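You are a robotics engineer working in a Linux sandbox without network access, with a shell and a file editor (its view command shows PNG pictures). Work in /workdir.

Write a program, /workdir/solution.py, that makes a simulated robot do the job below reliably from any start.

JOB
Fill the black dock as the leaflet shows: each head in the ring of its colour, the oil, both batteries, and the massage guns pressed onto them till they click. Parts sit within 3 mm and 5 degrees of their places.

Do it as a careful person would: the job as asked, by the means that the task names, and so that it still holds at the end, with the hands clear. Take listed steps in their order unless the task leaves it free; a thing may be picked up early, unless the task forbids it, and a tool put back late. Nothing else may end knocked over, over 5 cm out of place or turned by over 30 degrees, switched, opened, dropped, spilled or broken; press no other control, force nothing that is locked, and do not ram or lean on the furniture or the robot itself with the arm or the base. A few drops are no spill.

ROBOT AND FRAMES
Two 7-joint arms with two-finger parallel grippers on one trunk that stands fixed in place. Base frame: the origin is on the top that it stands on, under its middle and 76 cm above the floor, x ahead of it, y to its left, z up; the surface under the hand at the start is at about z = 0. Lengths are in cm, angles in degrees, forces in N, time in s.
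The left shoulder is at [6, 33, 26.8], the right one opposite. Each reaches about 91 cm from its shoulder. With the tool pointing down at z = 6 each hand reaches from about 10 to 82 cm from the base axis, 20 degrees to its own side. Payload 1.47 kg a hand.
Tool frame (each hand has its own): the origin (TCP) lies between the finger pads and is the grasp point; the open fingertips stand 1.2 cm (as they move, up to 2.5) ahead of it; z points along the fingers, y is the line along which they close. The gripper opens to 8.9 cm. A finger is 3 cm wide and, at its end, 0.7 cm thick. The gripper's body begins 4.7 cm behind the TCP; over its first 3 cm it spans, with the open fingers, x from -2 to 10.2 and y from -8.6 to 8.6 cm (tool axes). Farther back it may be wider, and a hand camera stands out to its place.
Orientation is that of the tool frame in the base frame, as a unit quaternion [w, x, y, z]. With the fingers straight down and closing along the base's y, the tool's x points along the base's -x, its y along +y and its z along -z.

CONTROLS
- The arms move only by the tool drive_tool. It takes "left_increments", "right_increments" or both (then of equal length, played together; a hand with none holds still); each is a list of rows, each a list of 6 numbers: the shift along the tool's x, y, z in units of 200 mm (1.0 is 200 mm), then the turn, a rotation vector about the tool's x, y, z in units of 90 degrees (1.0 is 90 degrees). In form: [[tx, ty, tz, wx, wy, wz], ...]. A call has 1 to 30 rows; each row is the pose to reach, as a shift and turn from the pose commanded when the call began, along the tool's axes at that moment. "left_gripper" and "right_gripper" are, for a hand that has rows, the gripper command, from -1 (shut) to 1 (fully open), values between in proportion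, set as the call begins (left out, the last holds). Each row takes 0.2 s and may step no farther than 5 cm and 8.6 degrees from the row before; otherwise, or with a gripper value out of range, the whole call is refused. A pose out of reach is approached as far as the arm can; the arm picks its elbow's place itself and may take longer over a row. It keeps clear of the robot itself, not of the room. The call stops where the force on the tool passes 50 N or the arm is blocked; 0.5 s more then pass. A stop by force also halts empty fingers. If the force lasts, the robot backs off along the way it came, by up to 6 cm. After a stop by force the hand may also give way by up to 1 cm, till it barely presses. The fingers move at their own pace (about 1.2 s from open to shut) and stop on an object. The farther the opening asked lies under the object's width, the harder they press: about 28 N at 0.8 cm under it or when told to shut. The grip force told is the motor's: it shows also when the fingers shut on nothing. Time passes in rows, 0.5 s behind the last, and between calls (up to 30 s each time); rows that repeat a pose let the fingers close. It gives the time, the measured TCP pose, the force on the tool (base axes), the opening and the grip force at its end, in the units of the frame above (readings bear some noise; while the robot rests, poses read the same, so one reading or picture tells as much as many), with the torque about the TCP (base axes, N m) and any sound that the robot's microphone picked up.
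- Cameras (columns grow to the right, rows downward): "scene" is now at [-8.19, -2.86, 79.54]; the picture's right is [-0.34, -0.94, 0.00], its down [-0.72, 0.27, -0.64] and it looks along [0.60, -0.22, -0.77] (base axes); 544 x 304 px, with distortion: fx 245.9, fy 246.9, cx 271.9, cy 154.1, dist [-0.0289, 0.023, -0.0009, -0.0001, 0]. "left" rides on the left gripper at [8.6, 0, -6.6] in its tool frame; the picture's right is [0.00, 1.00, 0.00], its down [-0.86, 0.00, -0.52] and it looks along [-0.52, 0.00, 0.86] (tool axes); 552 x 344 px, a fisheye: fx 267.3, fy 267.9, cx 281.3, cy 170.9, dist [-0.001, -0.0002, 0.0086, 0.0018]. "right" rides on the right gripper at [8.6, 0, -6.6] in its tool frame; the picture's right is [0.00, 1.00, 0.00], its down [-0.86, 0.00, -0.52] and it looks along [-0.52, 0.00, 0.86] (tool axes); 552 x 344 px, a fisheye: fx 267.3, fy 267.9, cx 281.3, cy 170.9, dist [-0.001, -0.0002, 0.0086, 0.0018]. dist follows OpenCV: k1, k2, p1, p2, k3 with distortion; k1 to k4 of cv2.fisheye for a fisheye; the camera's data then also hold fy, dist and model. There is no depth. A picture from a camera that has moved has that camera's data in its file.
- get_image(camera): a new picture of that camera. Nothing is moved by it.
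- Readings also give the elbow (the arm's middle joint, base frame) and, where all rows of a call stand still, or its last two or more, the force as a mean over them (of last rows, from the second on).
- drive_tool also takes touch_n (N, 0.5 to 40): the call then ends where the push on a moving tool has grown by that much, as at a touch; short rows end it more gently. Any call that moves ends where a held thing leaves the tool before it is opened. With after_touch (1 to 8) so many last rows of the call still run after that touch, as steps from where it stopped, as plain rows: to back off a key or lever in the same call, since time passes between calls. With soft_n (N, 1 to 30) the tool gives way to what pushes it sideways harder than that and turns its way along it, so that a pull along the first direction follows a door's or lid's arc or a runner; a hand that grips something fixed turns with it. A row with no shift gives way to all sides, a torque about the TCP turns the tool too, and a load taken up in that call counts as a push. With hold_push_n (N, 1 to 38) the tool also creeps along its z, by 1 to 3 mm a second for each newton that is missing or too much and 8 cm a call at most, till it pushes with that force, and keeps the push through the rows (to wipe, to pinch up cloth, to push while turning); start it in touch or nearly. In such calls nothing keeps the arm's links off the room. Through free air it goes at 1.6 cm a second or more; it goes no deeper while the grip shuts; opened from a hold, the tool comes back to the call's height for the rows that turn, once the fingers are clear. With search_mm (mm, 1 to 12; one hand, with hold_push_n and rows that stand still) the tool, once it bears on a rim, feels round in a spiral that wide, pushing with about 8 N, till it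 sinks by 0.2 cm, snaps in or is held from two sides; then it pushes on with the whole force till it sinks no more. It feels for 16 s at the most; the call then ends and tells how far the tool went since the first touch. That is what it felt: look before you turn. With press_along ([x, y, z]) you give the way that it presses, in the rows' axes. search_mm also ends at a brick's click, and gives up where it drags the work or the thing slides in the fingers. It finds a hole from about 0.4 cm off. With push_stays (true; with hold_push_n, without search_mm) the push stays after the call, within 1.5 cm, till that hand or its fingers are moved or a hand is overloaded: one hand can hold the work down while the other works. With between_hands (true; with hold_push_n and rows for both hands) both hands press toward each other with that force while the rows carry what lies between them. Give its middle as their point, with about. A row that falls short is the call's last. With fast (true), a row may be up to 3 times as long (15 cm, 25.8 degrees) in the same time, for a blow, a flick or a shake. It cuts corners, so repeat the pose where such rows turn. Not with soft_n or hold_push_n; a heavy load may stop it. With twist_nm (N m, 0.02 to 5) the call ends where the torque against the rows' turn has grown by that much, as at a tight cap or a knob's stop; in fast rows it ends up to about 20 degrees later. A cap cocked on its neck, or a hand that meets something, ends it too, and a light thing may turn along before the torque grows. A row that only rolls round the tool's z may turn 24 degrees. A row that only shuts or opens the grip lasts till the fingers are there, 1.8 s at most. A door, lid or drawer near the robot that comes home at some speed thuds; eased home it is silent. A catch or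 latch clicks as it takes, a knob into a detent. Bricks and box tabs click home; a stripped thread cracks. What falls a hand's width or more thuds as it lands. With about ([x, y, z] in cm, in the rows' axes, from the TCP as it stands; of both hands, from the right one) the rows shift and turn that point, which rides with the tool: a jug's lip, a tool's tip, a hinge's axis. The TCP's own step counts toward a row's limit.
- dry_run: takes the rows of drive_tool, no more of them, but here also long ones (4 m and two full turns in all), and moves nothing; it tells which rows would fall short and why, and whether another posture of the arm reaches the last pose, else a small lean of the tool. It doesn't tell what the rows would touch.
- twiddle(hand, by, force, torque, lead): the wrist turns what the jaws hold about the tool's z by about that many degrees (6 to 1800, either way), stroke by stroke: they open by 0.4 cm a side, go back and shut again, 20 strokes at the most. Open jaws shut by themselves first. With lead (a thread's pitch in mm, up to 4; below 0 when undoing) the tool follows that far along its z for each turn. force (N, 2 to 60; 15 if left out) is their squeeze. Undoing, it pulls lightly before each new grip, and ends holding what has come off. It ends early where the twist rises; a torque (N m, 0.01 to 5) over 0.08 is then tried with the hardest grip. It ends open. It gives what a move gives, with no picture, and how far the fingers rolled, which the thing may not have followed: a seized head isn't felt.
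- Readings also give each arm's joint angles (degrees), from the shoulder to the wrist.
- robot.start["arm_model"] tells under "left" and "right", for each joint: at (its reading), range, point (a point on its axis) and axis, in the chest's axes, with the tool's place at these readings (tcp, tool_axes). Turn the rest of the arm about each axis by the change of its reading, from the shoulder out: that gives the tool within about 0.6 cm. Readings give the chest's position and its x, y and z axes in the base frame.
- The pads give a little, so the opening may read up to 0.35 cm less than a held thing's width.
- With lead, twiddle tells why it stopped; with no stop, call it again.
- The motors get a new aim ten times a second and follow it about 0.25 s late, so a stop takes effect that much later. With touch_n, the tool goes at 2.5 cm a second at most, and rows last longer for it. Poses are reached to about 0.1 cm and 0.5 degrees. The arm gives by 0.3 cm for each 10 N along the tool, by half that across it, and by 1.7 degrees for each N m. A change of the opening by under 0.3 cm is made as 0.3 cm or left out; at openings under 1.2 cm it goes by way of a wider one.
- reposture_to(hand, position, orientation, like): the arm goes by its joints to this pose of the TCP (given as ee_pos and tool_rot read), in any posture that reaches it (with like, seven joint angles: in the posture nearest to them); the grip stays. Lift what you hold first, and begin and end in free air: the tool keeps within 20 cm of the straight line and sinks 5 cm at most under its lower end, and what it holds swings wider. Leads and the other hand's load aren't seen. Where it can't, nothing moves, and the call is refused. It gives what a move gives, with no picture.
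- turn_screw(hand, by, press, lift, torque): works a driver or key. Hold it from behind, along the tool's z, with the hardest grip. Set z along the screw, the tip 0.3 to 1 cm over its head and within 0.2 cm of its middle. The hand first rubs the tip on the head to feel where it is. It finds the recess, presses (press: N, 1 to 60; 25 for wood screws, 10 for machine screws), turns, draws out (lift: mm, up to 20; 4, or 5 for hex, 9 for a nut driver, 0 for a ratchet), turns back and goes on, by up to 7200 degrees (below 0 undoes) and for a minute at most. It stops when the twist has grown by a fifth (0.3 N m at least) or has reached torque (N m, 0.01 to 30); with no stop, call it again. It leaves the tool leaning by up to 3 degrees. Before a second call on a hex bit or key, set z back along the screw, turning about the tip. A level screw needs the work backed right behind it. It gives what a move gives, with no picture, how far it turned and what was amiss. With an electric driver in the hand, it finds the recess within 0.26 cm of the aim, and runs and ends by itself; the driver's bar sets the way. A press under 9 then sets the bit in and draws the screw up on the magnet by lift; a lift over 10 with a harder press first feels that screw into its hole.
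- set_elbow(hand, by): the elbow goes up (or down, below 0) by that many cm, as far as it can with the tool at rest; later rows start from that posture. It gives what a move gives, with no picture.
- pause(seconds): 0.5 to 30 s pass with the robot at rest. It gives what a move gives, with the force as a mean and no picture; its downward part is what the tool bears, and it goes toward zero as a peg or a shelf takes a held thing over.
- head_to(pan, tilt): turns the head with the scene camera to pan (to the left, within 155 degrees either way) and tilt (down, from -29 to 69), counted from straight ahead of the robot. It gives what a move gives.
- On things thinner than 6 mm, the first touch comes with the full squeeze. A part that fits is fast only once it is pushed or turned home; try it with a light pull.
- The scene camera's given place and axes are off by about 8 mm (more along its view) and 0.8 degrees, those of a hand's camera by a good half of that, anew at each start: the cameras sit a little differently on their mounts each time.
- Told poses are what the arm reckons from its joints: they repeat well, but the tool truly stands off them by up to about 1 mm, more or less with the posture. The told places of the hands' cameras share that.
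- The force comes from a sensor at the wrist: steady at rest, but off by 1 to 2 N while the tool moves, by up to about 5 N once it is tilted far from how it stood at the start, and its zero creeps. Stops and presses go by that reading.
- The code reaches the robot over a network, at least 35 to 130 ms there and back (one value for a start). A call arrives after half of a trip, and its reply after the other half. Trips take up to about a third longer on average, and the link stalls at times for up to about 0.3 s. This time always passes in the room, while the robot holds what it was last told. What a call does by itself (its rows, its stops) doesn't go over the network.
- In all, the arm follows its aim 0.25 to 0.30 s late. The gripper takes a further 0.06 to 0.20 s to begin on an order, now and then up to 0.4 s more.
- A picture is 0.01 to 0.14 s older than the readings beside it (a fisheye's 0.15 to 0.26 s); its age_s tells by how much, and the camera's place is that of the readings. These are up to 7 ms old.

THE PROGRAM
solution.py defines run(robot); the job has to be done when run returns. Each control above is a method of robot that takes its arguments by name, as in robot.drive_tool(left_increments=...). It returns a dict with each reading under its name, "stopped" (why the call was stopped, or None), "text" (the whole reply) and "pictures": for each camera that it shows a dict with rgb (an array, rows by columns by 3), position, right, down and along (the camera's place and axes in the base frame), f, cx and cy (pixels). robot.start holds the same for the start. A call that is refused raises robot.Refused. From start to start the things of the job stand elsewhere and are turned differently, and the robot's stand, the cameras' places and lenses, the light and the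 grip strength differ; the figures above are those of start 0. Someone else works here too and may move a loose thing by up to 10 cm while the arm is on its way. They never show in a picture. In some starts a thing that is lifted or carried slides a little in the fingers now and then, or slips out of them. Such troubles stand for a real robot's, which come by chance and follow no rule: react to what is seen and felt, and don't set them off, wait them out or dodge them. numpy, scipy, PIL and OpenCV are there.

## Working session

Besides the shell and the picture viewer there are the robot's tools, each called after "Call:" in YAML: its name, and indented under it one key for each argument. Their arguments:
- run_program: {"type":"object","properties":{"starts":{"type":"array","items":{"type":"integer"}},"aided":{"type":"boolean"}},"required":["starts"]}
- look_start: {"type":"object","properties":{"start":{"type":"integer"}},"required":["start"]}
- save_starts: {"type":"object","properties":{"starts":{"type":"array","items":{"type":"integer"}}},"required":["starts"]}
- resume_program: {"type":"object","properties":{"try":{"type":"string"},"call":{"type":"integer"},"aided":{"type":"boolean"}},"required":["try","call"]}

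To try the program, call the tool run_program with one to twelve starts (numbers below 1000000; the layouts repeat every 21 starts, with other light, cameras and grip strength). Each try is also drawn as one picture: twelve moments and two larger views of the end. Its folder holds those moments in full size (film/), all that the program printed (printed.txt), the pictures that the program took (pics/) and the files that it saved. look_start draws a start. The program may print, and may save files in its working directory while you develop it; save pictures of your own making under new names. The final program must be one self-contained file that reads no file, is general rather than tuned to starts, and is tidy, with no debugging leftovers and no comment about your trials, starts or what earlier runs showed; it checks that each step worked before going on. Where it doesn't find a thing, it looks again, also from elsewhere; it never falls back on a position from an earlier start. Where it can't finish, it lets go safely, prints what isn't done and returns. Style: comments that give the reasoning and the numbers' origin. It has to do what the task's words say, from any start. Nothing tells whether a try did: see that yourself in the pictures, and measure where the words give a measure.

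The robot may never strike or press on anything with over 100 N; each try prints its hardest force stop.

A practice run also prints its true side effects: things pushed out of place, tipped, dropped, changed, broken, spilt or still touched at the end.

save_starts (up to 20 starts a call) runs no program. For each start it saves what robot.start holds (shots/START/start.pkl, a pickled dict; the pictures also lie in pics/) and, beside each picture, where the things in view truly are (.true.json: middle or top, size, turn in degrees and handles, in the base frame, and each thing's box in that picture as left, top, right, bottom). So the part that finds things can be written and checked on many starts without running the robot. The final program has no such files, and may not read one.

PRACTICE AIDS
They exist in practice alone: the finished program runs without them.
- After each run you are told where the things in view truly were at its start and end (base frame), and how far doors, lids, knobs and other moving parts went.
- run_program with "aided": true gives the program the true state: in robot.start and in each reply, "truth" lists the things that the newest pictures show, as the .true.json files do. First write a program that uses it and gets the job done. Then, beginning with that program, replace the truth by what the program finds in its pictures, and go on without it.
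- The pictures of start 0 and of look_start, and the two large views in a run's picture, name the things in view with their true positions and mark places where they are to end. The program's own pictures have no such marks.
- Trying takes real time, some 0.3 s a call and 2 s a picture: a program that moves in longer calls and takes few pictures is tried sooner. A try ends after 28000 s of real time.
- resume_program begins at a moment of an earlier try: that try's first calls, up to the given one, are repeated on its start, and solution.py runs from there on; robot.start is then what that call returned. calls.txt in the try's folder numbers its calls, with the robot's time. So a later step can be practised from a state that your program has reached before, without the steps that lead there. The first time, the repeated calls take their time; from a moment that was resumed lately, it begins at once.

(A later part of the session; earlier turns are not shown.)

Call:
run_program:
  starts: [3014,3015,3016,3017,3018,3019,3020,3021,3022,3023]

```text
start 3014: the program ran to its end; ended at 754 s after 325 calls; force stops 0; side effects: none; picture: runs/041_start3014/film.png
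truly, at the start (base frame, cm): massage gun dock middle [56.8, -20.0, 1.4], turned 178.0 degrees; ball massage head middle [66.0, -1.4, 3.9], turned 92.0 degrees; flat massage head middle [65.5, 14.5, 3.0], turned 92.0 degrees; bullet massage head middle [67.0, -44.1, 3.8], turned 88.0 degrees; fork massage head middle [65.8, 6.6, 3.6], turned 92.0 degrees; wedge massage head middle [66.4, -60.1, 3.6], turned 88.0 degrees; cushion massage head middle [66.2, -49.3, 3.5], turned 13.0 degrees; massage oil bottle middle [58.4, -41.2, 5.4], turned 88.0 degrees; gun battery middle [57.7, -62.1, 4.1], turned 88.0 degrees; gun battery middle [56.7, 16.6, 4.1], turned 92.0 degrees; massage gun middle [58.0, -51.7, 6.0], turned 178.0 degrees; massage gun middle [57.1, 6.1, 6.0], turned 2.0 degrees; massage gun dock leaflet middle [23.3, -13.8, 13.3], turned 88.0 degrees; right massage gun parts tray middle [61.1, 6.4, 1.0], turned 92.0 degrees; left massage gun parts tray middle [62.0, -51.9, 1.0], turned 88.0 degrees; tee shirt middle [16.4, -51.0, 2.2], its own corners (two of the hem, then the upper outer ends) [[-9.1, -39.6, 0.3], [-9.0, -55.9, 0.9], [25.4, -60.5, 3.5], [26.5, -40.3, 4.6]], the middle of its top edge [38.5, -51.4, 0.8], 34% lying open
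truly, at the end (base frame, cm): massage gun dock middle [56.9, -20.0, 1.4], turned 178.0 degrees; ball massage head middle [64.6, -13.0, 4.3], turned 84.0 degrees; flat massage head middle [57.1, -12.8, 3.4], turned 58.0 degrees; bullet massage head middle [49.6, -12.5, 4.2], turned 145.0 degrees; fork massage head middle [64.4, -18.8, 4.0], turned 178.0 degrees; wedge massage head middle [56.9, -18.5, 4.0], turned 176.0 degrees; cushion massage head middle [49.5, -18.3, 3.9], turned -20.0 degrees; massage oil bottle middle [56.8, -25.9, 5.8], turned 143.0 degrees; gun battery middle [64.2, -26.1, 4.5], turned 178.0 degrees; gun battery middle [49.2, -25.8, 4.5], turned -2.0 degrees; massage gun middle [64.2, -25.6, 11.9], turned 178.0 degrees; massage gun middle [49.2, -25.3, 11.9], turned 179.0 degrees; table box left latch middle [36.3, 37.7, 11.9], turned to 148.0 degrees (shut 0.0, open 150.0); storage box middle [36.0, 55.0, 8.0], turned 91.0 degrees; green t-shirt middle [58.7, 53.0, 3.0], its own corners (two of the hem, then the upper outer ends) [[66.4, 50.9, 0.2], [59.8, 55.9, 0.5], [59.9, 61.6, 0.1], [64.2, 44.1, 0.1]], the middle of its top edge [48.8, 55.5, 0.9], 18% lying open; left massage gun parts tray middle [62.0, -51.9, 1.0], turned 88.0 degrees
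truly, parts that move: table box left latch turns from 0 (shut) to 150 (open) degrees: 148 at the start, 148 to 148 on the way, 148 at the end
The dock is filled and both guns have clicked.

start 3015: the program ran to its end; ended at 679 s after 316 calls; force stops 0; side effects: none; picture: runs/041_start3015/film.png
truly, at the start (base frame, cm): massage gun dock middle [60.8, -25.6, 1.4], turned 83.0 degrees; ball massage head middle [65.5, -4.7, 3.9], turned 88.0 degrees; flat massage head middle [66.0, 11.3, 3.0], turned 88.0 degrees; bullet massage head middle [66.8, -46.9, 3.8], turned 95.0 degrees; fork massage head middle [65.8, 3.3, 3.6], turned 88.0 degrees; wedge massage head middle [68.2, -62.9, 3.6], turned 95.0 degrees; cushion massage head middle [65.2, -51.8, 3.5], turned 107.0 degrees; massage oil bottle middle [57.9, -45.0, 5.4], turned 95.0 degrees; gun battery middle [59.7, -66.0, 4.1], turned 95.0 degrees; gun battery middle [57.4, 14.0, 4.1], turned 88.0 degrees; massage gun middle [58.8, -55.5, 6.0], turned -175.0 degrees; massage gun middle [57.1, 3.5, 6.0], turned -2.0 degrees; right massage gun parts tray middle [61.1, 3.4, 1.0], turned 88.0 degrees; massage gun dock leaflet middle [27.2, -12.4, 13.3], turned 86.0 degrees; left massage gun parts tray middle [62.8, -55.3, 1.0], turned 95.0 degrees; tee shirt middle [16.4, -56.0, 2.2], its own corners (two of the hem, then the upper outer ends) [[-9.1, -44.6, 0.3], [-9.0, -60.9, 0.9], [25.4, -65.5, 3.5], [26.5, -45.3, 4.6]], the middle of its top edge [38.5, -56.4, 0.8], 34% lying open
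truly, at the end (base frame, cm): massage gun dock middle [60.8, -25.6, 1.4], turned 83.0 degrees; ball massage head middle [67.1, -33.9, 4.3], turned 51.0 degrees; flat massage head middle [68.0, -26.5, 3.4], turned 53.0 degrees; bullet massage head middle [68.9, -19.1, 4.2], turned 121.0 degrees; fork massage head middle [61.3, -33.2, 4.0], turned 83.0 degrees; wedge massage head middle [62.2, -25.8, 4.0], turned 83.0 degrees; cushion massage head middle [63.1, -18.3, 3.9], turned 80.0 degrees; massage oil bottle middle [54.9, -24.9, 5.8], turned 138.0 degrees; gun battery middle [55.8, -17.4, 4.5], turned -97.0 degrees; gun battery middle [53.9, -32.3, 4.5], turned 83.0 degrees; massage gun middle [54.4, -32.4, 11.9], turned 83.0 degrees; massage gun middle [56.2, -17.4, 11.9], turned 83.0 degrees; table box left latch middle [36.3, 32.7, 11.9], turned to 148.0 degrees (shut 0.0, open 150.0); storage box middle [36.0, 50.0, 8.0], turned 91.0 degrees; green t-shirt middle [58.7, 48.0, 3.0], its own corners (two of the hem, then the upper outer ends) [[66.4, 45.9, 0.2], [59.8, 50.9, 0.5], [59.9, 56.6, 0.1], [64.2, 39.1, 0.1]], the middle of its top edge [48.8, 50.5, 0.9], 18% lying open; table box right latch middle [35.7, 67.3, 11.9], turned to 148.0 degrees (shut 0.0, open 150.0)
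truly, parts that move: table box left latch turns from 0 (shut) to 150 (open) degrees: 148 at the start, 148 to 148 on the way, 148 at the end; table box right latch turns from 0 (shut) to 150 (open) degrees: 148 at the start, 148 to 148 on the way, 148 at the end
The dock is filled and both guns have clicked.

start 3016: the program ran to its end; ended at 674 s after 295 calls; force stops 0; side effects: none; picture: runs/041_start3016/film.png
truly, at the start (base frame, cm): massage gun dock middle [56.3, -26.0, 1.4], turned 86.0 degrees; ball massage head middle [61.2, -5.3, 3.9], turned 85.0 degrees; flat massage head middle [62.5, 10.7, 3.0], turned 85.0 degrees; bullet massage head middle [61.3, -48.7, 3.8], turned 91.0 degrees; fork massage head middle [61.9, 2.7, 3.6], turned 85.0 degrees; wedge massage head middle [61.7, -64.7, 3.6], turned 91.0 degrees; cushion massage head middle [59.1, -57.9, 3.5], turned -35.0 degrees; massage oil bottle middle [52.6, -46.3, 5.4], turned 91.0 degrees; gun battery middle [53.0, -67.3, 4.1], turned 91.0 degrees; gun battery middle [54.1, 13.8, 4.1], turned 85.0 degrees; massage gun middle [52.8, -56.8, 6.0], turned -179.0 degrees; massage gun middle [52.5, -1.2, 3.0], turned -26.0 degrees; massage gun dock leaflet middle [25.2, -16.3, 13.3], turned 83.0 degrees; right massage gun parts tray middle [57.2, 3.1, 1.0], turned 85.0 degrees; left massage gun parts tray middle [56.8, -56.8, 1.0], turned 91.0 degrees; table box left latch middle [31.3, 32.7, 11.9], turned to 148.0 degrees (shut 0.0, open 150.0)
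truly, at the end (base frame, cm): massage gun dock middle [56.3, -25.9, 1.4], turned 86.0 degrees; ball massage head middle [63.1, -33.9, 4.3], turned 81.0 degrees; flat massage head middle [63.5, -26.3, 3.4], turned 57.0 degrees; bullet massage head middle [64.0, -19.0, 4.2], turned 113.0 degrees; fork massage head middle [57.3, -33.5, 4.0], turned 88.0 degrees; wedge massage head middle [57.7, -26.0, 4.0], turned 88.0 degrees; cushion massage head middle [58.2, -18.5, 3.9], turned -25.0 degrees; massage oil bottle middle [50.4, -25.6, 5.8], turned 150.0 degrees; gun battery middle [50.8, -18.1, 4.5], turned -94.0 degrees; gun battery middle [49.9, -33.0, 4.5], turned 87.0 degrees; massage gun middle [50.4, -33.1, 11.9], turned 86.0 degrees; massage gun middle [51.3, -18.1, 11.9], turned 86.0 degrees; table box left latch middle [31.3, 32.7, 11.9], turned to 148.0 degrees (shut 0.0, open 150.0); storage box middle [31.0, 50.0, 8.0], turned 91.0 degrees; green t-shirt middle [53.7, 48.0, 3.0], its own corners (two of the hem, then the upper outer ends) [[61.4, 45.9, 0.2], [54.8, 50.9, 0.5], [54.9, 56.6, 0.1], [59.2, 39.1, 0.1]], the middle of its top edge [43.8, 50.5, 0.9], 18% lying open; left massage gun parts tray middle [56.8, -56.8, 1.0], turned 91.0 degrees
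truly, parts that move: table box left latch turns from 0 (shut) to 150 (open) degrees: 148 at the start, 148 to 148 on the way, 148 at the end
The dock is filled and both guns have clicked.

start 3017: the program ran to its end; ended at 753 s after 339 calls; force stops 0; side effects: none; picture: runs/041_start3017/film.png
truly, at the start (base frame, cm): massage gun dock middle [57.1, -21.2, 1.4], turned 86.0 degrees; ball massage head middle [64.4, -1.2, 3.9], turned 90.0 degrees; flat massage head middle [64.3, 14.8, 3.0], turned 90.0 degrees; bullet massage head middle [66.7, -41.7, 3.8], turned 90.0 degrees; fork massage head middle [64.3, 6.8, 3.6], turned 90.0 degrees; wedge massage head middle [66.7, -57.7, 3.6], turned 90.0 degrees; cushion massage head middle [65.9, -47.0, 3.5], turned -123.0 degrees; massage oil bottle middle [58.0, -39.1, 5.4], turned 90.0 degrees; gun battery middle [58.0, -60.1, 4.1], turned 90.0 degrees; gun battery middle [55.6, 17.1, 4.1], turned 90.0 degrees; massage gun middle [58.0, -49.6, 6.0], turned 180.0 degrees; massage gun middle [58.1, 1.1, 2.6], turned 61.0 degrees; right massage gun parts tray middle [59.6, 6.8, 1.0], turned 90.0 degrees; massage gun dock leaflet middle [23.0, -8.5, 13.3], turned 96.0 degrees; left massage gun parts tray middle [62.0, -49.7, 1.0], turned 90.0 degrees; tee shirt middle [16.4, -51.0, 2.2], its own corners (two of the hem, then the upper outer ends) [[-9.1, -39.6, 0.3], [-9.0, -55.9, 0.9], [25.4, -60.5, 3.5], [26.5, -40.3, 4.6]], the middle of its top edge [38.5, -51.4, 0.8], 34% lying open
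truly, at the end (base frame, cm): massage gun dock middle [57.1, -21.3, 1.4], turned 86.0 degrees; ball massage head middle [63.9, -29.2, 4.3], turned 77.0 degrees; flat massage head middle [64.4, -21.7, 3.4], turned 54.0 degrees; bullet massage head middle [64.8, -14.2, 4.2], turned 107.0 degrees; fork massage head middle [58.1, -28.8, 4.0], turned 86.0 degrees; wedge massage head middle [58.6, -21.4, 4.0], turned 87.0 degrees; cushion massage head middle [59.1, -13.9, 3.9], turned -140.0 degrees; massage oil bottle middle [51.2, -20.9, 5.8], turned 142.0 degrees; gun battery middle [51.7, -13.4, 4.5], turned -94.0 degrees; gun battery middle [50.7, -28.4, 4.5], turned 86.0 degrees; massage gun middle [51.2, -28.5, 11.9], turned 86.0 degrees; massage gun middle [52.2, -13.4, 11.9], turned 86.0 degrees; table box left latch middle [36.3, 37.7, 11.9], turned to 148.0 degrees (shut 0.0, open 150.0); storage box middle [36.0, 55.0, 8.0], turned 91.0 degrees; green t-shirt middle [58.7, 53.0, 3.0], its own corners (two of the hem, then the upper outer ends) [[66.4, 50.9, 0.2], [59.8, 55.9, 0.5], [59.9, 61.6, 0.1], [64.2, 44.1, 0.1]], the middle of its top edge [48.8, 55.5, 0.9], 18% lying open; left massage gun parts tray middle [62.0, -49.7, 1.0], turned 90.0 degrees
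truly, parts that move: table box left latch turns from 0 (shut) to 150 (open) degrees: 148 at the start, 148 to 148 on the way, 148 at the end
Looking again: no way to press a gun
The dock is filled and both guns have clicked.

start 3018: the program ran to its end; ended at 724 s after 336 calls; force stops 0; side effects: none; picture: runs/041_start3018/film.png
truly, at the start (base frame, cm): massage gun dock middle [54.8, -20.5, 1.4], turned 93.0 degrees; ball massage head middle [65.5, 0.7, 3.9], turned 86.0 degrees; flat massage head middle [66.5, 16.7, 3.0], turned 86.0 degrees; bullet massage head middle [65.7, -42.2, 3.8], turned 93.0 degrees; fork massage head middle [63.6, 10.5, 3.6], turned 141.0 degrees; wedge massage head middle [66.6, -58.2, 3.6], turned 93.0 degrees; cushion massage head middle [65.1, -47.5, 3.5], turned 176.0 degrees; massage oil bottle middle [56.9, -40.0, 5.4], turned 93.0 degrees; gun battery middle [58.0, -61.0, 4.1], turned 93.0 degrees; gun battery middle [58.0, 19.6, 4.1], turned 86.0 degrees; massage gun middle [57.4, -50.5, 6.0], turned -177.0 degrees; massage gun middle [57.3, 9.2, 6.0], turned -4.0 degrees; massage gun dock leaflet middle [22.6, -7.8, 13.3], turned 108.0 degrees; sports vest middle [18.0, -80.7, 3.7], its own corners (two of the hem, then the upper outer ends) [[38.6, -84.7, 0.2], [-4.3, -78.4, 0.9], [8.7, -81.5, 4.1], [31.2, -84.8, 4.0]], the middle of its top edge [20.4, -82.1, 7.2], 30% lying open; shorts middle [16.1, -70.9, 1.0], its own corners (two of the hem, then the upper outer ends) [[42.3, -80.6, 0.2], [37.3, -57.5, 0.2], [-9.2, -63.8, 1.4], [-3.7, -83.6, 0.2]], the middle of its top edge [-7.2, -72.0, 0.6], 49% lying open; right massage gun parts tray middle [61.3, 9.0, 1.0], turned 86.0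 degrees
truly, at the end (base frame, cm): massage gun dock middle [54.8, -20.5, 1.4], turned 93.0 degrees; ball massage head middle [62.3, -27.6, 4.3], turned 57.0 degrees; flat massage head middle [62.0, -20.2, 3.4], turned 20.0 degrees; bullet massage head middle [61.6, -12.7, 4.2], turned 113.0 degrees; fork massage head middle [56.6, -27.9, 4.0], turned 93.0 degrees; wedge massage head middle [56.2, -20.5, 4.0], turned 92.0 degrees; cushion massage head middle [55.9, -13.0, 3.9], turned 148.0 degrees; massage oil bottle middle [48.9, -20.8, 5.8], turned 145.0 degrees; gun battery middle [48.5, -13.4, 4.5], turned -88.0 degrees; gun battery middle [49.1, -28.3, 4.5], turned 93.0 degrees; massage gun middle [49.6, -28.3, 11.9], turned 93.0 degrees; massage gun middle [49.0, -13.3, 11.9], turned 92.0 degrees; table box left latch middle [36.3, 37.7, 11.9], turned to 148.0 degrees (shut 0.0, open 150.0); storage box middle [36.0, 55.0, 8.0], turned 91.0 degrees; green t-shirt middle [58.7, 53.0, 3.0], its own corners (two of the hem, then the upper outer ends) [[66.4, 50.9, 0.2], [59.8, 55.9, 0.5], [59.9, 61.6, 0.1], [64.2, 44.1, 0.1]], the middle of its top edge [48.8, 55.5, 0.9], 18% lying open; left massage gun parts tray middle [61.4, -50.4, 1.0], turned 93.0 degrees
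truly, parts that move: table box left latch turns from 0 (shut) to 150 (open) degrees: 148 at the start, 148 to 148 on the way, 148 at the end
The dock is filled and both guns have clicked.

start 3019: the program ran to its end; ended at 946 s after 397 calls; force stops 0; side effects: none; picture: runs/041_start3019/film.png
truly, at the start (base frame, cm): massage gun dock middle [62.1, -20.2, 1.4], turned 95.0 degrees; ball massage head middle [65.3, 1.8, 3.9], turned 87.0 degrees; flat massage head middle [66.0, 17.8, 3.0], turned 87.0 degrees; bullet massage head middle [65.5, -44.4, 3.8], turned 93.0 degrees; fork massage head middle [65.6, 9.9, 3.6], turned 87.0 degrees; wedge massage head middle [66.4, -60.3, 3.6], turned 93.0 degrees; cushion massage head middle [64.8, -49.6, 3.5], turned -81.0 degrees; massage oil bottle middle [56.7, -42.3, 5.4], turned 93.0 degrees; gun battery middle [57.9, -63.2, 4.1], turned 93.0 degrees; gun battery middle [57.4, 20.6, 4.1], turned 87.0 degrees; massage gun middle [57.3, -52.7, 6.0], turned -177.0 degrees; massage gun middle [57.0, 6.4, 3.0], turned -20.0 degrees; sports vest middle [18.0, -80.7, 3.7], its own corners (two of the hem, then the upper outer ends) [[38.6, -84.7, 0.2], [-4.3, -78.4, 0.9], [8.7, -81.5, 4.1], [31.2, -84.8, 4.0]], the middle of its top edge [20.4, -82.1, 7.2], 30% lying open; shorts middle [16.1, -70.9, 1.0], its own corners (two of the hem, then the upper outer ends) [[42.3, -80.6, 0.2], [37.3, -57.5, 0.2], [-9.2, -63.8, 1.4], [-3.7, -83.6, 0.2]], the middle of its top edge [-7.2, -72.0, 0.6], 49% lying open; tee shirt middle [16.4, -51.0, 2.2], its own corners (two of the hem, then the upper outer ends) [[-9.1, -39.6, 0.3], [-9.0, -55.9, 0.9], [25.4, -60.5, 3.5], [26.5, -40.3, 4.6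]], the middle of its top edge [38.5, -51.4, 0.8], 34% lying open; right massage gun parts tray middle [60.9, 10.0, 1.0], turned 87.0 degrees
truly, at the end (base frame, cm): massage gun dock middle [62.1, -20.0, 1.4], turned 95.0 degrees; ball massage head middle [70.0, -26.8, 4.3], turned 81.0 degrees; flat massage head middle [69.3, -19.3, 3.4], turned 32.0 degrees; bullet massage head middle [68.6, -11.9, 4.2], turned 119.0 degrees; fork massage head middle [64.2, -27.3, 4.0], turned 94.0 degrees; wedge massage head middle [63.5, -19.9, 4.0], turned 95.0 degrees; cushion massage head middle [62.8, -12.4, 3.9], turned -102.0 degrees; massage oil bottle middle [56.2, -20.6, 5.8], turned 154.0 degrees; gun battery middle [55.4, -13.1, 4.5], turned -84.0 degrees; gun battery middle [56.8, -28.0, 4.5], turned 95.0 degrees; massage gun middle [57.3, -28.0, 11.9], turned 96.0 degrees; massage gun middle [55.9, -13.0, 11.9], turned 96.0 degrees; table box left latch middle [36.3, 37.7, 11.9], turned to 148.0 degrees (shut 0.0, open 150.0); storage box middle [36.0, 55.0, 8.0], turned 91.0 degrees; green t-shirt middle [58.7, 53.0, 3.0], its own corners (two of the hem, then the upper outer ends) [[66.4, 50.9, 0.2], [59.8, 55.9, 0.5], [59.9, 61.6, 0.1], [64.2, 44.1, 0.1]], the middle of its top edge [48.8, 55.5, 0.9], 18% lying open; left massage gun parts tray middle [61.2, -52.6, 1.0], turned 93.0 degrees
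truly, parts that move: table box left latch turns from 0 (shut) to 150 (open) degrees: 148 at the start, 148 to 148 on the way, 148 at the end
The dock is filled and both guns have clicked.

start 3020: the program ran to its end; ended at 886 s after 375 calls; force stops 0; side effects: none; picture: runs/041_start3020/film.png
truly, at the start (base frame, cm): massage gun dock middle [59.2, -26.0, 1.4], turned 95.0 degrees; ball massage head middle [66.8, -4.3, 3.9], turned 91.0 degrees; flat massage head middle [66.5, 11.7, 3.0], turned 91.0 degrees; bullet massage head middle [66.3, -49.7, 3.8], turned 88.0 degrees; fork massage head middle [66.7, 3.7, 3.6], turned 91.0 degrees; wedge massage head middle [65.6, -65.7, 3.6], turned 88.0 degrees; cushion massage head middle [66.0, -57.7, 3.5], turned 88.0 degrees; massage oil bottle middle [57.7, -46.7, 5.4], turned 88.0 degrees; gun battery middle [56.8, -67.7, 4.1], turned 88.0 degrees; gun battery middle [57.7, 13.9, 4.1], turned 91.0 degrees; massage gun middle [57.3, -57.2, 6.0], turned 178.0 degrees; massage gun middle [58.0, 3.4, 6.0], turned 1.0 degrees; right massage gun parts tray middle [62.0, 3.6, 1.0], turned 91.0 degrees; shorts middle [16.1, -75.9, 1.0], its own corners (two of the hem, then the upper outer ends) [[42.3, -85.6, 0.2], [37.3, -62.5, 0.2], [-9.2, -68.8, 1.4], [-3.7, -88.6, 0.2]], the middle of its top edge [-7.2, -77.0, 0.6], 49% lying open; sports vest middle [18.0, -85.7, 3.7], its own corners (two of the hem, then the upper outer ends) [[38.6, -89.7, 0.2], [-4.3, -83.4, 0.9], [8.7, -86.5, 4.1], [31.2, -89.8, 4.0]], the middle of its top edge [20.4, -87.1, 7.2], 30% lying open; tee shirt middle [16.4, -56.0, 2.2], its own corners (two of the hem, then the upper outer ends) [[-9.1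, -44.6, 0.3], [-9.0, -60.9, 0.9], [25.4, -65.5, 3.5], [26.5, -45.3, 4.6]], the middle of its top edge [38.5, -56.4, 0.8], 34% lying open
truly, at the end (base frame, cm): massage gun dock middle [59.2, -26.0, 1.4], turned 95.0 degrees; ball massage head middle [67.0, -32.9, 4.3], turned 64.0 degrees; flat massage head middle [66.4, -25.4, 3.4], turned 61.0 degrees; bullet massage head middle [65.7, -18.0, 4.2], turned 117.0 degrees; fork massage head middle [61.2, -33.3, 4.0], turned 92.0 degrees; wedge massage head middle [60.6, -25.9, 4.0], turned 95.0 degrees; cushion massage head middle [60.0, -18.5, 3.9], turned 125.0 degrees; massage oil bottle middle [53.3, -26.5, 5.8], turned 146.0 degrees; gun battery middle [52.6, -19.1, 4.5], turned -85.0 degrees; gun battery middle [53.9, -34.1, 4.5], turned -84.0 degrees; massage gun middle [54.4, -34.0, 11.9], turned 95.0 degrees; massage gun middle [53.1, -19.1, 11.9], turned 94.0 degrees; table box left latch middle [36.3, 32.7, 11.9], turned to 148.0 degrees (shut 0.0, open 150.0); storage box middle [36.0, 50.0, 8.0], turned 91.0 degrees; green t-shirt middle [58.7, 48.0, 3.0], its own corners (two of the hem, then the upper outer ends) [[66.4, 45.9, 0.2], [59.8, 50.9, 0.5], [59.9, 56.6, 0.1], [64.2, 39.1, 0.1]], the middle of its top edge [48.8, 50.5, 0.9], 18% lying open; table box right latch middle [35.7, 67.3, 11.9], turned to 148.0 degrees (shut 0.0, open 150.0)
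truly, parts that move: table box left latch turns from 0 (shut) to 150 (open) degrees: 148 at the start, 148 to 148 on the way, 148 at the end; table box right latch turns from 0 (shut) to 150 (open) degrees: 148 at the start, 148 to 148 on the way, 148 at the end
Looking again: the gun did not go into its place
Looking again: the gun did not go into its place
The dock is filled and both guns have clicked.

start 3021: the program ran to its end; ended at 690 s after 314 calls; force stops 0; side effects: none; picture: runs/041_start3021/film.png
truly, at the start (base frame, cm): massage gun dock middle [58.0, -20.5, 1.4], turned -5.0 degrees; ball massage head middle [66.1, -0.7, 3.9], turned 92.0 degrees; flat massage head middle [65.5, 15.3, 3.0], turned 92.0 degrees; bullet massage head middle [66.3, -41.3, 3.8], turned 83.0 degrees; fork massage head middle [65.8, 7.3, 3.6], turned 92.0 degrees; wedge massage head middle [64.3, -57.1, 3.6], turned 83.0 degrees; cushion massage head middle [64.1, -51.3, 3.5], turned -27.0 degrees; massage oil bottle middle [58.0, -37.6, 5.4], turned 83.0 degrees; gun battery middle [55.4, -58.4, 4.1], turned 83.0 degrees; gun battery middle [56.7, 17.3, 4.1], turned 92.0 degrees; massage gun middle [55.3, -44.4, 6.0], turned -96.0 degrees; massage gun middle [57.1, 6.9, 6.0], turned 2.0 degrees; right massage gun parts tray middle [61.1, 7.1, 1.0], turned 92.0 degrees; massage gun dock leaflet middle [26.5, -14.8, 13.3], turned 100.0 degrees; left massage gun parts tray middle [60.7, -48.6, 1.0], turned 83.0 degrees; tee shirt middle [16.4, -51.0, 2.2], its own corners (two of the hem, then the upper outer ends) [[-9.1, -39.6, 0.3], [-9.0, -55.9, 0.9], [25.4, -60.5, 3.5], [26.5, -40.3, 4.6]], the middle of its top edge [38.5,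 -51.4, 0.8], 34% lying open
truly, at the end (base frame, cm): massage gun dock middle [58.0, -20.5, 1.4], turned -5.0 degrees; ball massage head middle [49.8, -26.9, 4.3], turned 105.0 degrees; flat massage head middle [57.4, -27.7, 3.4], turned 114.0 degrees; bullet massage head middle [64.8, -28.4, 4.2], turned 134.0 degrees; fork massage head middle [50.4, -21.1, 4.0], turned 175.0 degrees; wedge massage head middle [57.9, -21.9, 4.0], turned 176.0 degrees; cushion massage head middle [65.4, -22.6, 3.9], turned 35.0 degrees; massage oil bottle middle [58.7, -14.5, 5.8], turned 50.0 degrees; gun battery middle [66.0, -15.3, 4.5], turned 175.0 degrees; gun battery middle [51.1, -13.9, 4.5], turned -5.0 degrees; massage gun middle [51.1, -14.4, 11.9], turned -6.0 degrees; massage gun middle [66.0, -15.8, 11.9], turned -6.0 degrees; table box left latch middle [36.3, 37.7, 11.9], turned to 148.0 degrees (shut 0.0, open 150.0); storage box middle [36.0, 55.0, 8.0], turned 91.0 degrees; left massage gun parts tray middle [60.7, -48.6, 1.0], turned 83.0 degrees; green t-shirt middle [58.7, 53.0, 3.0], its own corners (two of the hem, then the upper outer ends) [[66.4, 50.9, 0.2], [59.8, 55.9, 0.5], [59.9, 61.6, 0.1], [64.2, 44.1, 0.1]], the middle of its top edge [48.8, 55.5, 0.9], 18% lying open
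truly, parts that move: table box left latch turns from 0 (shut) to 150 (open) degrees: 148 at the start, 148 to 148 on the way, 148 at the end
The dock is filled and both guns have clicked.

start 3022: the program ran to its end; ended at 694 s after 314 calls; force stops 0; side effects: none; picture: runs/041_start3022/film.png
truly, at the start (base frame, cm): massage gun dock middle [57.9, -25.6, 1.4], turned 89.0 degrees; ball massage head middle [65.7, -5.9, 3.9], turned 88.0 degrees; flat massage head middle [66.2, 10.1, 3.0], turned 88.0 degrees; bullet massage head middle [66.4, -45.6, 3.8], turned 93.0 degrees; fork massage head middle [64.2, 0.6, 3.6], turned -166.0 degrees; wedge massage head middle [67.4, -61.5, 3.6], turned 93.0 degrees; cushion massage head middle [66.9, -53.6, 3.5], turned 93.0 degrees; massage oil bottle middle [57.6, -43.5, 5.4], turned 93.0 degrees; gun battery middle [58.8, -64.5, 4.1], turned 93.0 degrees; gun battery middle [57.6, 12.8, 4.1], turned 88.0 degrees; massage gun middle [58.2, -54.0, 6.0], turned -177.0 degrees; massage gun middle [57.3, 2.3, 6.0], turned -2.0 degrees; massage gun dock leaflet middle [23.0, -18.3, 13.3], turned 88.0 degrees; shorts middle [16.1, -75.9, 1.0], its own corners (two of the hem, then the upper outer ends) [[42.3, -85.6, 0.2], [37.3, -62.5, 0.2], [-9.2, -68.8, 1.4], [-3.7, -88.6, 0.2]], the middle of its top edge [-7.2, -77.0, 0.6], 49% lying open; sports vest middle [18.0, -85.7, 3.7], its own corners (two of the hem, then the upper outer ends) [[38.6, -89.7, 0.2], [-4.3, -83.4, 0.9], [8.7, -86.5, 4.1], [31.2, -89.8, 4.0]], the middle of its top edge [20.4, -87.1, 7.2], 30% lying open; tee shirt middle [16.4, -56.0, 2.2], its own corners (two of the hem, then the upper outer ends) [[-9.1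, -44.6, 0.3], [-9.0, -60.9, 0.9], [25.4, -65.5, 3.5], [26.5, -45.3, 4.6]], the middle of its top edge [38.5, -56.4, 0.8], 34% lying open
truly, at the end (base frame, cm): massage gun dock middle [57.9, -25.6, 1.4], turned 89.0 degrees; ball massage head middle [65.0, -33.3, 4.3], turned 60.0 degrees; flat massage head middle [65.1, -25.8, 3.4], turned 65.0 degrees; bullet massage head middle [65.4, -18.2, 4.2], turned 119.0 degrees; fork massage head middle [59.2, -33.0, 4.0], turned 88.0 degrees; wedge massage head middle [59.4, -25.6, 4.0], turned 89.0 degrees; cushion massage head middle [59.6, -18.1, 3.9], turned 128.0 degrees; massage oil bottle middle [52.0, -25.4, 5.8], turned 148.0 degrees; gun battery middle [52.1, -17.9, 4.5], turned -92.0 degrees; gun battery middle [51.8, -32.9, 4.5], turned 89.0 degrees; massage gun middle [52.3, -32.9, 11.9], turned 89.0 degrees; massage gun middle [52.6, -17.9, 11.9], turned 89.0 degrees; table box left latch middle [36.3, 32.7, 11.9], turned to 148.0 degrees (shut 0.0, open 150.0); storage box middle [36.0, 50.0, 8.0], turned 91.0 degrees; green t-shirt middle [58.7, 48.0, 3.0], its own corners (two of the hem, then the upper outer ends) [[66.4, 45.9, 0.2], [59.8, 50.9, 0.5], [59.9, 56.6, 0.1], [64.2, 39.1, 0.1]], the middle of its top edge [48.8, 50.5, 0.9], 18% lying open; table box right latch middle [35.7, 67.3, 11.9], turned to 148.0 degrees (shut 0.0, open 150.0)
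truly, parts that move: table box left latch turns from 0 (shut) to 150 (open) degrees: 148 at the start, 148 to 148 on the way, 148 at the end; table box right latch turns from 0 (shut) to 150 (open) degrees: 148 at the start, 148 to 148 on the way, 148 at the end
The dock is filled and both guns have clicked.

start 3023: the program ran to its end; ended at 779 s after 336 calls; force stops 0; side effects: none; picture: runs/041_start3023/film.png
truly, at the start (base frame, cm): massage gun dock middle [60.0, -20.8, 1.4], turned -81.0 degrees; ball massage head middle [66.6, 0.8, 3.9], turned 90.0 degrees; flat massage head middle [66.7, 16.8, 3.0], turned 90.0 degrees; bullet massage head middle [66.9, -41.8, 3.8], turned 89.0 degrees; fork massage head middle [66.7, 8.8, 3.6], turned 90.0 degrees; cushion massage head middle [66.8, -49.8, 3.5], turned 89.0 degrees; massage oil bottle middle [58.3, -39.0, 5.4], turned 89.0 degrees; gun battery middle [57.9, -60.0, 4.1], turned 89.0 degrees; gun battery middle [58.1, 19.2, 4.1], turned 90.0 degrees; massage gun middle [58.1, -49.5, 6.0], turned 179.0 degrees; massage gun middle [58.0, 8.7, 6.0], turned 0.0 degrees; table box left latch middle [36.3, 37.7, 11.9], turned to 148.0 degrees (shut 0.0, open 150.0); storage box middle [36.0, 55.0, 8.0], turned 91.0 degrees; table box right latch middle [35.7, 72.3, 11.9], turned to 148.0 degrees (shut 0.0, open 150.0); green t-shirt middle [58.7, 53.0, 3.0], its own corners (two of the hem, then the upper outer ends) [[66.4, 50.9, 0.2], [59.8, 55.9, 0.5], [59.9, 61.6, 0.1], [64.2, 44.1, 0.1]], the middle of its top edge [48.8, 55.5, 0.9], 18% lying open; massage gun dock leaflet middle [23.2, -8.9, 13.3], turned 85.0 degrees
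truly, at the end (base frame, cm): massage gun dock middle [60.0, -20.8, 1.4], turned -81.0 degrees; ball massage head middle [51.7, -14.5, 4.3], turned 101.0 degrees; flat massage head middle [52.9, -21.9, 3.4], turned 58.0 degrees; bullet massage head middle [54.1, -29.3, 4.2], turned 108.0 degrees; fork massage head middle [57.4, -13.5, 4.0], turned 99.0 degrees; wedge massage head middle [58.6, -21.0, 4.0], turned 100.0 degrees; cushion massage head middle [59.9, -28.4, 3.9], turned 139.0 degrees; massage oil bottle middle [65.9, -19.7, 5.8], turned 152.0 degrees; gun battery middle [64.7, -12.4, 4.5], turned -81.0 degrees; gun battery middle [67.1, -27.1, 4.5], turned -81.0 degrees; massage gun middle [66.6, -27.2, 11.9], turned -81.0 degrees; massage gun middle [64.2, -12.5, 11.9], turned -81.0 degrees; table box left latch middle [36.3, 37.7, 11.9], turned to 148.0 degrees (shut 0.0, open 150.0); storage box middle [36.0, 55.0, 8.0], turned 91.0 degrees; green t-shirt middle [58.7, 53.0, 3.0], its own corners (two of the hem, then the upper outer ends) [[66.4, 50.9, 0.2], [59.8, 55.9, 0.5], [59.9, 61.6, 0.1], [64.2, 44.1, 0.1]], the middle of its top edge [48.8, 55.5, 0.9], 18% lying open; left massage gun parts tray middle [62.1, -49.7, 1.0], turned 89.0 degrees
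truly, parts that move: table box left latch turns from 0 (shut) to 150 (open) degrees: 148 at the start, 148 to 148 on the way, 148 at the end; table box right latch turns from 0 (shut) to 150 (open) degrees: 148 at the start, 148 to 148 on the way, 148 at the end
The dock is filled and both guns have clicked.
```

```bash
cd /workdir; md5sum solution.py runs/041_start3023/solution.py; cat > tools/ends.txt <<'E'
3014; 56.9 -20.0 178; 64.6 -13.0 4.3 0; 57.1 -12.8 3.4 0; 49.6 -12.5 4.2 0; 64.4 -18.8 4.0 178; 56.9 -18.5 4.0 176; 49.5 -18.3 3.9 0; 56.8 -25.9 5.8 0; 64.2 -26.1 4.5 178; 49.2 -25.8 4.5 -2; 64.2 -25.6 11.9 178; 49.2 -25.3 11.9 179
3015; 60.8 -25.6 83; 67.1 -33.9 4.3 0; 68.0 -26.5 3.4 0; 68.9 -19.1 4.2 0; 61.3 -33.2 4.0 83; 62.2 -25.8 4.0 83; 63.1 -18.3 3.9 0; 54.9 -24.9 5.8 0; 55.8 -17.4 4.5 -97; 53.9 -32.3 4.5 83; 54.4 -32.4 11.9 83; 56.2 -17.4 11.9 83
3016; 56.3 -25.9 86; 63.1 -33.9 4.3 0; 63.5 -26.3 3.4 0; 64.0 -19.0 4.2 0; 57.3 -33.5 4.0 88; 57.7 -26.0 4.0 88; 58.2 -18.5 3.9 0; 50.4 -25.6 5.8 0; 50.8 -18.1 4.5 -94; 49.9 -33.0 4.5 87; 50.4 -33.1 11.9 86; 51.3 -18.1 11.9 86
3017; 57.1 -21.3 86; 63.9 -29.2 4.3 0; 64.4 -21.7 3.4 0; 64.8 -14.2 4.2 0; 58.1 -28.8 4.0 86; 58.6 -21.4 4.0 87; 59.1 -13.9 3.9 0; 51.2 -20.9 5.8 0; 51.7 -13.4 4.5 -94; 50.7 -28.4 4.5 86; 51.2 -28.5 11.9 86; 52.2 -13.4 11.9 86
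3018; 54.8 -20.5 93; 62.3 -27.6 4.3 0; 62.0 -20.2 3.4 0; 61.6 -12.7 4.2 0; 56.6 -27.9 4.0 93; 56.2 -20.5 4.0 92; 55.9 -13.0 3.9 0; 48.9 -20.8 5.8 0; 48.5 -13.4 4.5 -88; 49.1 -28.3 4.5 93; 49.6 -28.3 11.9 93; 49.0 -13.3 11.9 92
3019; 62.1 -20.0 95; 70.0 -26.8 4.3 0; 69.3 -19.3 3.4 0; 68.6 -11.9 4.2 0; 64.2 -27.3 4.0 94; 63.5 -19.9 4.0 95; 62.8 -12.4 3.9 0; 56.2 -20.6 5.8 0; 55.4 -13.1 4.5 -84; 56.8 -28.0 4.5 95; 57.3 -28.0 11.9 96; 55.9 -13.0 11.9 96
3020; 59.2 -26.0 95; 67.0 -32.9 4.3 0; 66.4 -25.4 3.4 0; 65.7 -18.0 4.2 0; 61.2 -33.3 4.0 92; 60.6 -25.9 4.0 95; 60.0 -18.5 3.9 0; 53.3 -26.5 5.8 0; 52.6 -19.1 4.5 -85; 53.9 -34.1 4.5 -84; 54.4 -34.0 11.9 95; 53.1 -19.1 11.9 94
3021; 58.0 -20.5 -5; 49.8 -26.9 4.3 0; 57.4 -27.7 3.4 0; 64.8 -28.4 4.2 0; 50.4 -21.1 4.0 175; 57.9 -21.9 4.0 176; 65.4 -22.6 3.9 0; 58.7 -14.5 5.8 0; 66.0 -15.3 4.5 175; 51.1 -13.9 4.5 -5; 51.1 -14.4 11.9 -6; 66.0 -15.8 11.9 -6
3022; 57.9 -25.6 89; 65.0 -33.3 4.3 0; 65.1 -25.8 3.4 0; 65.4 -18.2 4.2 0; 59.2 -33.0 4.0 88; 59.4 -25.6 4.0 89; 59.6 -18.1 3.9 0; 52.0 -25.4 5.8 0; 52.1 -17.9 4.5 -92; 51.8 -32.9 4.5 89; 52.3 -32.9 11.9 89; 52.6 -17.9 11.9 89
3023; 60.0 -20.8 -81; 51.7 -14.5 4.3 0; 52.9 -21.9 3.4 0; 54.1 -29.3 4.2 0; 57.4 -13.5 4.0 99; 58.6 -21.0 4.0 100; 59.9 -28.4 3.9 0; 65.9 -19.7 5.8 0; 64.7 -12.4 4.5 -81; 67.1 -27.1 4.5 -81; 66.6 -27.2 11.9 -81; 64.2 -12.5 11.9 -81
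E
python tools/endcheck.py; cat runs/04[01]_start*/printed.txt | sort | uniq -c; grep -nE "open\(|pickle|truth|print\(|TODO|import " solution.py; awk 'length>100' solution.py | wc -l
```

```text
e7cfa571d06559b79a9b8e72a0a45cd5  solution.py
e7cfa571d06559b79a9b8e72a0a45cd5  runs/041_start3023/solution.py
3014 xy max 0.12 (oil)  z max 0.0  turn max 2 (wedge)
3015 xy max 0.10 (gun)  z max 0.0  turn max 0 (ball)
3016 xy max 0.16 (bullet)  z max 0.0  turn max 2 (fork)
3017 xy max 0.14 (gun)  z max 0.0  turn max 1 (wedge)
3018 xy max 0.12 (bat)  z max 0.0  turn max 1 (wedge)
3019 xy max 0.09 (oil)  z max 0.0  turn max 1 (fork)
3020 xy max 0.11 (cushion)  z max 0.0  turn max 3 (fork)
3021 xy max 0.13 (oil)  z max 0.0  turn max 1 (wedge)
3022 xy max 0.17 (fork)  z max 0.0  turn max 1 (fork)
3023 xy max 0.13 (fork)  z max 0.0  turn max 1 (wedge)
      1 Looking again: no way to press a gun
      1 Looking again: stopped in row 7 (right hand): the held thing left the tool; the commanded pose is now the measured one
      2 Looking again: the gun did not go into its place
     21 The dock is filled and both guns have clicked.
8:import collections
9:import contextlib
10:import copy
11:import functools
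12:import heapq
13:import itertools
15:import cv2
16:import numpy as np
17:from scipy.spatial import ConvexHull, cKDTree
18:from scipy.spatial.transform import Rotation
2044:                print(f'Looking again: {upset}')
2058:        print('Not done: ' + ', '.join(undone))
2060:        print('The dock is filled and both guns have clicked.')
0
```

View /workdir/runs/041_start3020/film.png

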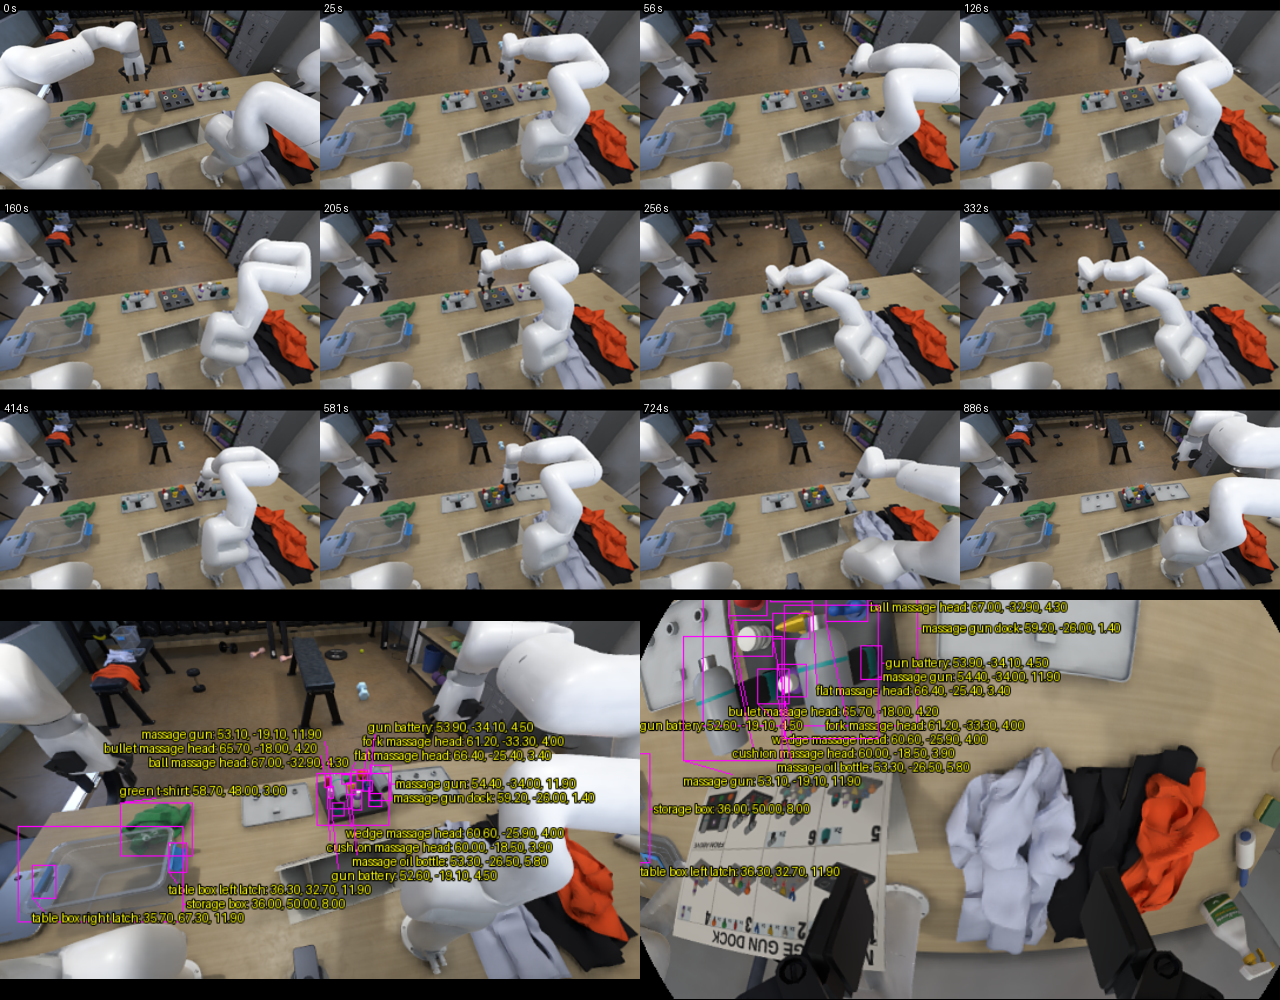

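```bash
cd /workdir && md5sum solution.py && wc -l solution.py && python3 -c "import ast;t=ast.parse(open('solution.py').read());print([n.name for n in t.body if isinstance(n,ast.FunctionDef) and n.name=='run'])" && grep -nE "open\(|pickle|imread|imwrite|np\.load|np\.save|\"truth\"|'truth'" solution.py | head
```

```text
e7cfa571d06559b79a9b8e72a0a45cd5  solution.py
2060 solution.py
['run']
```

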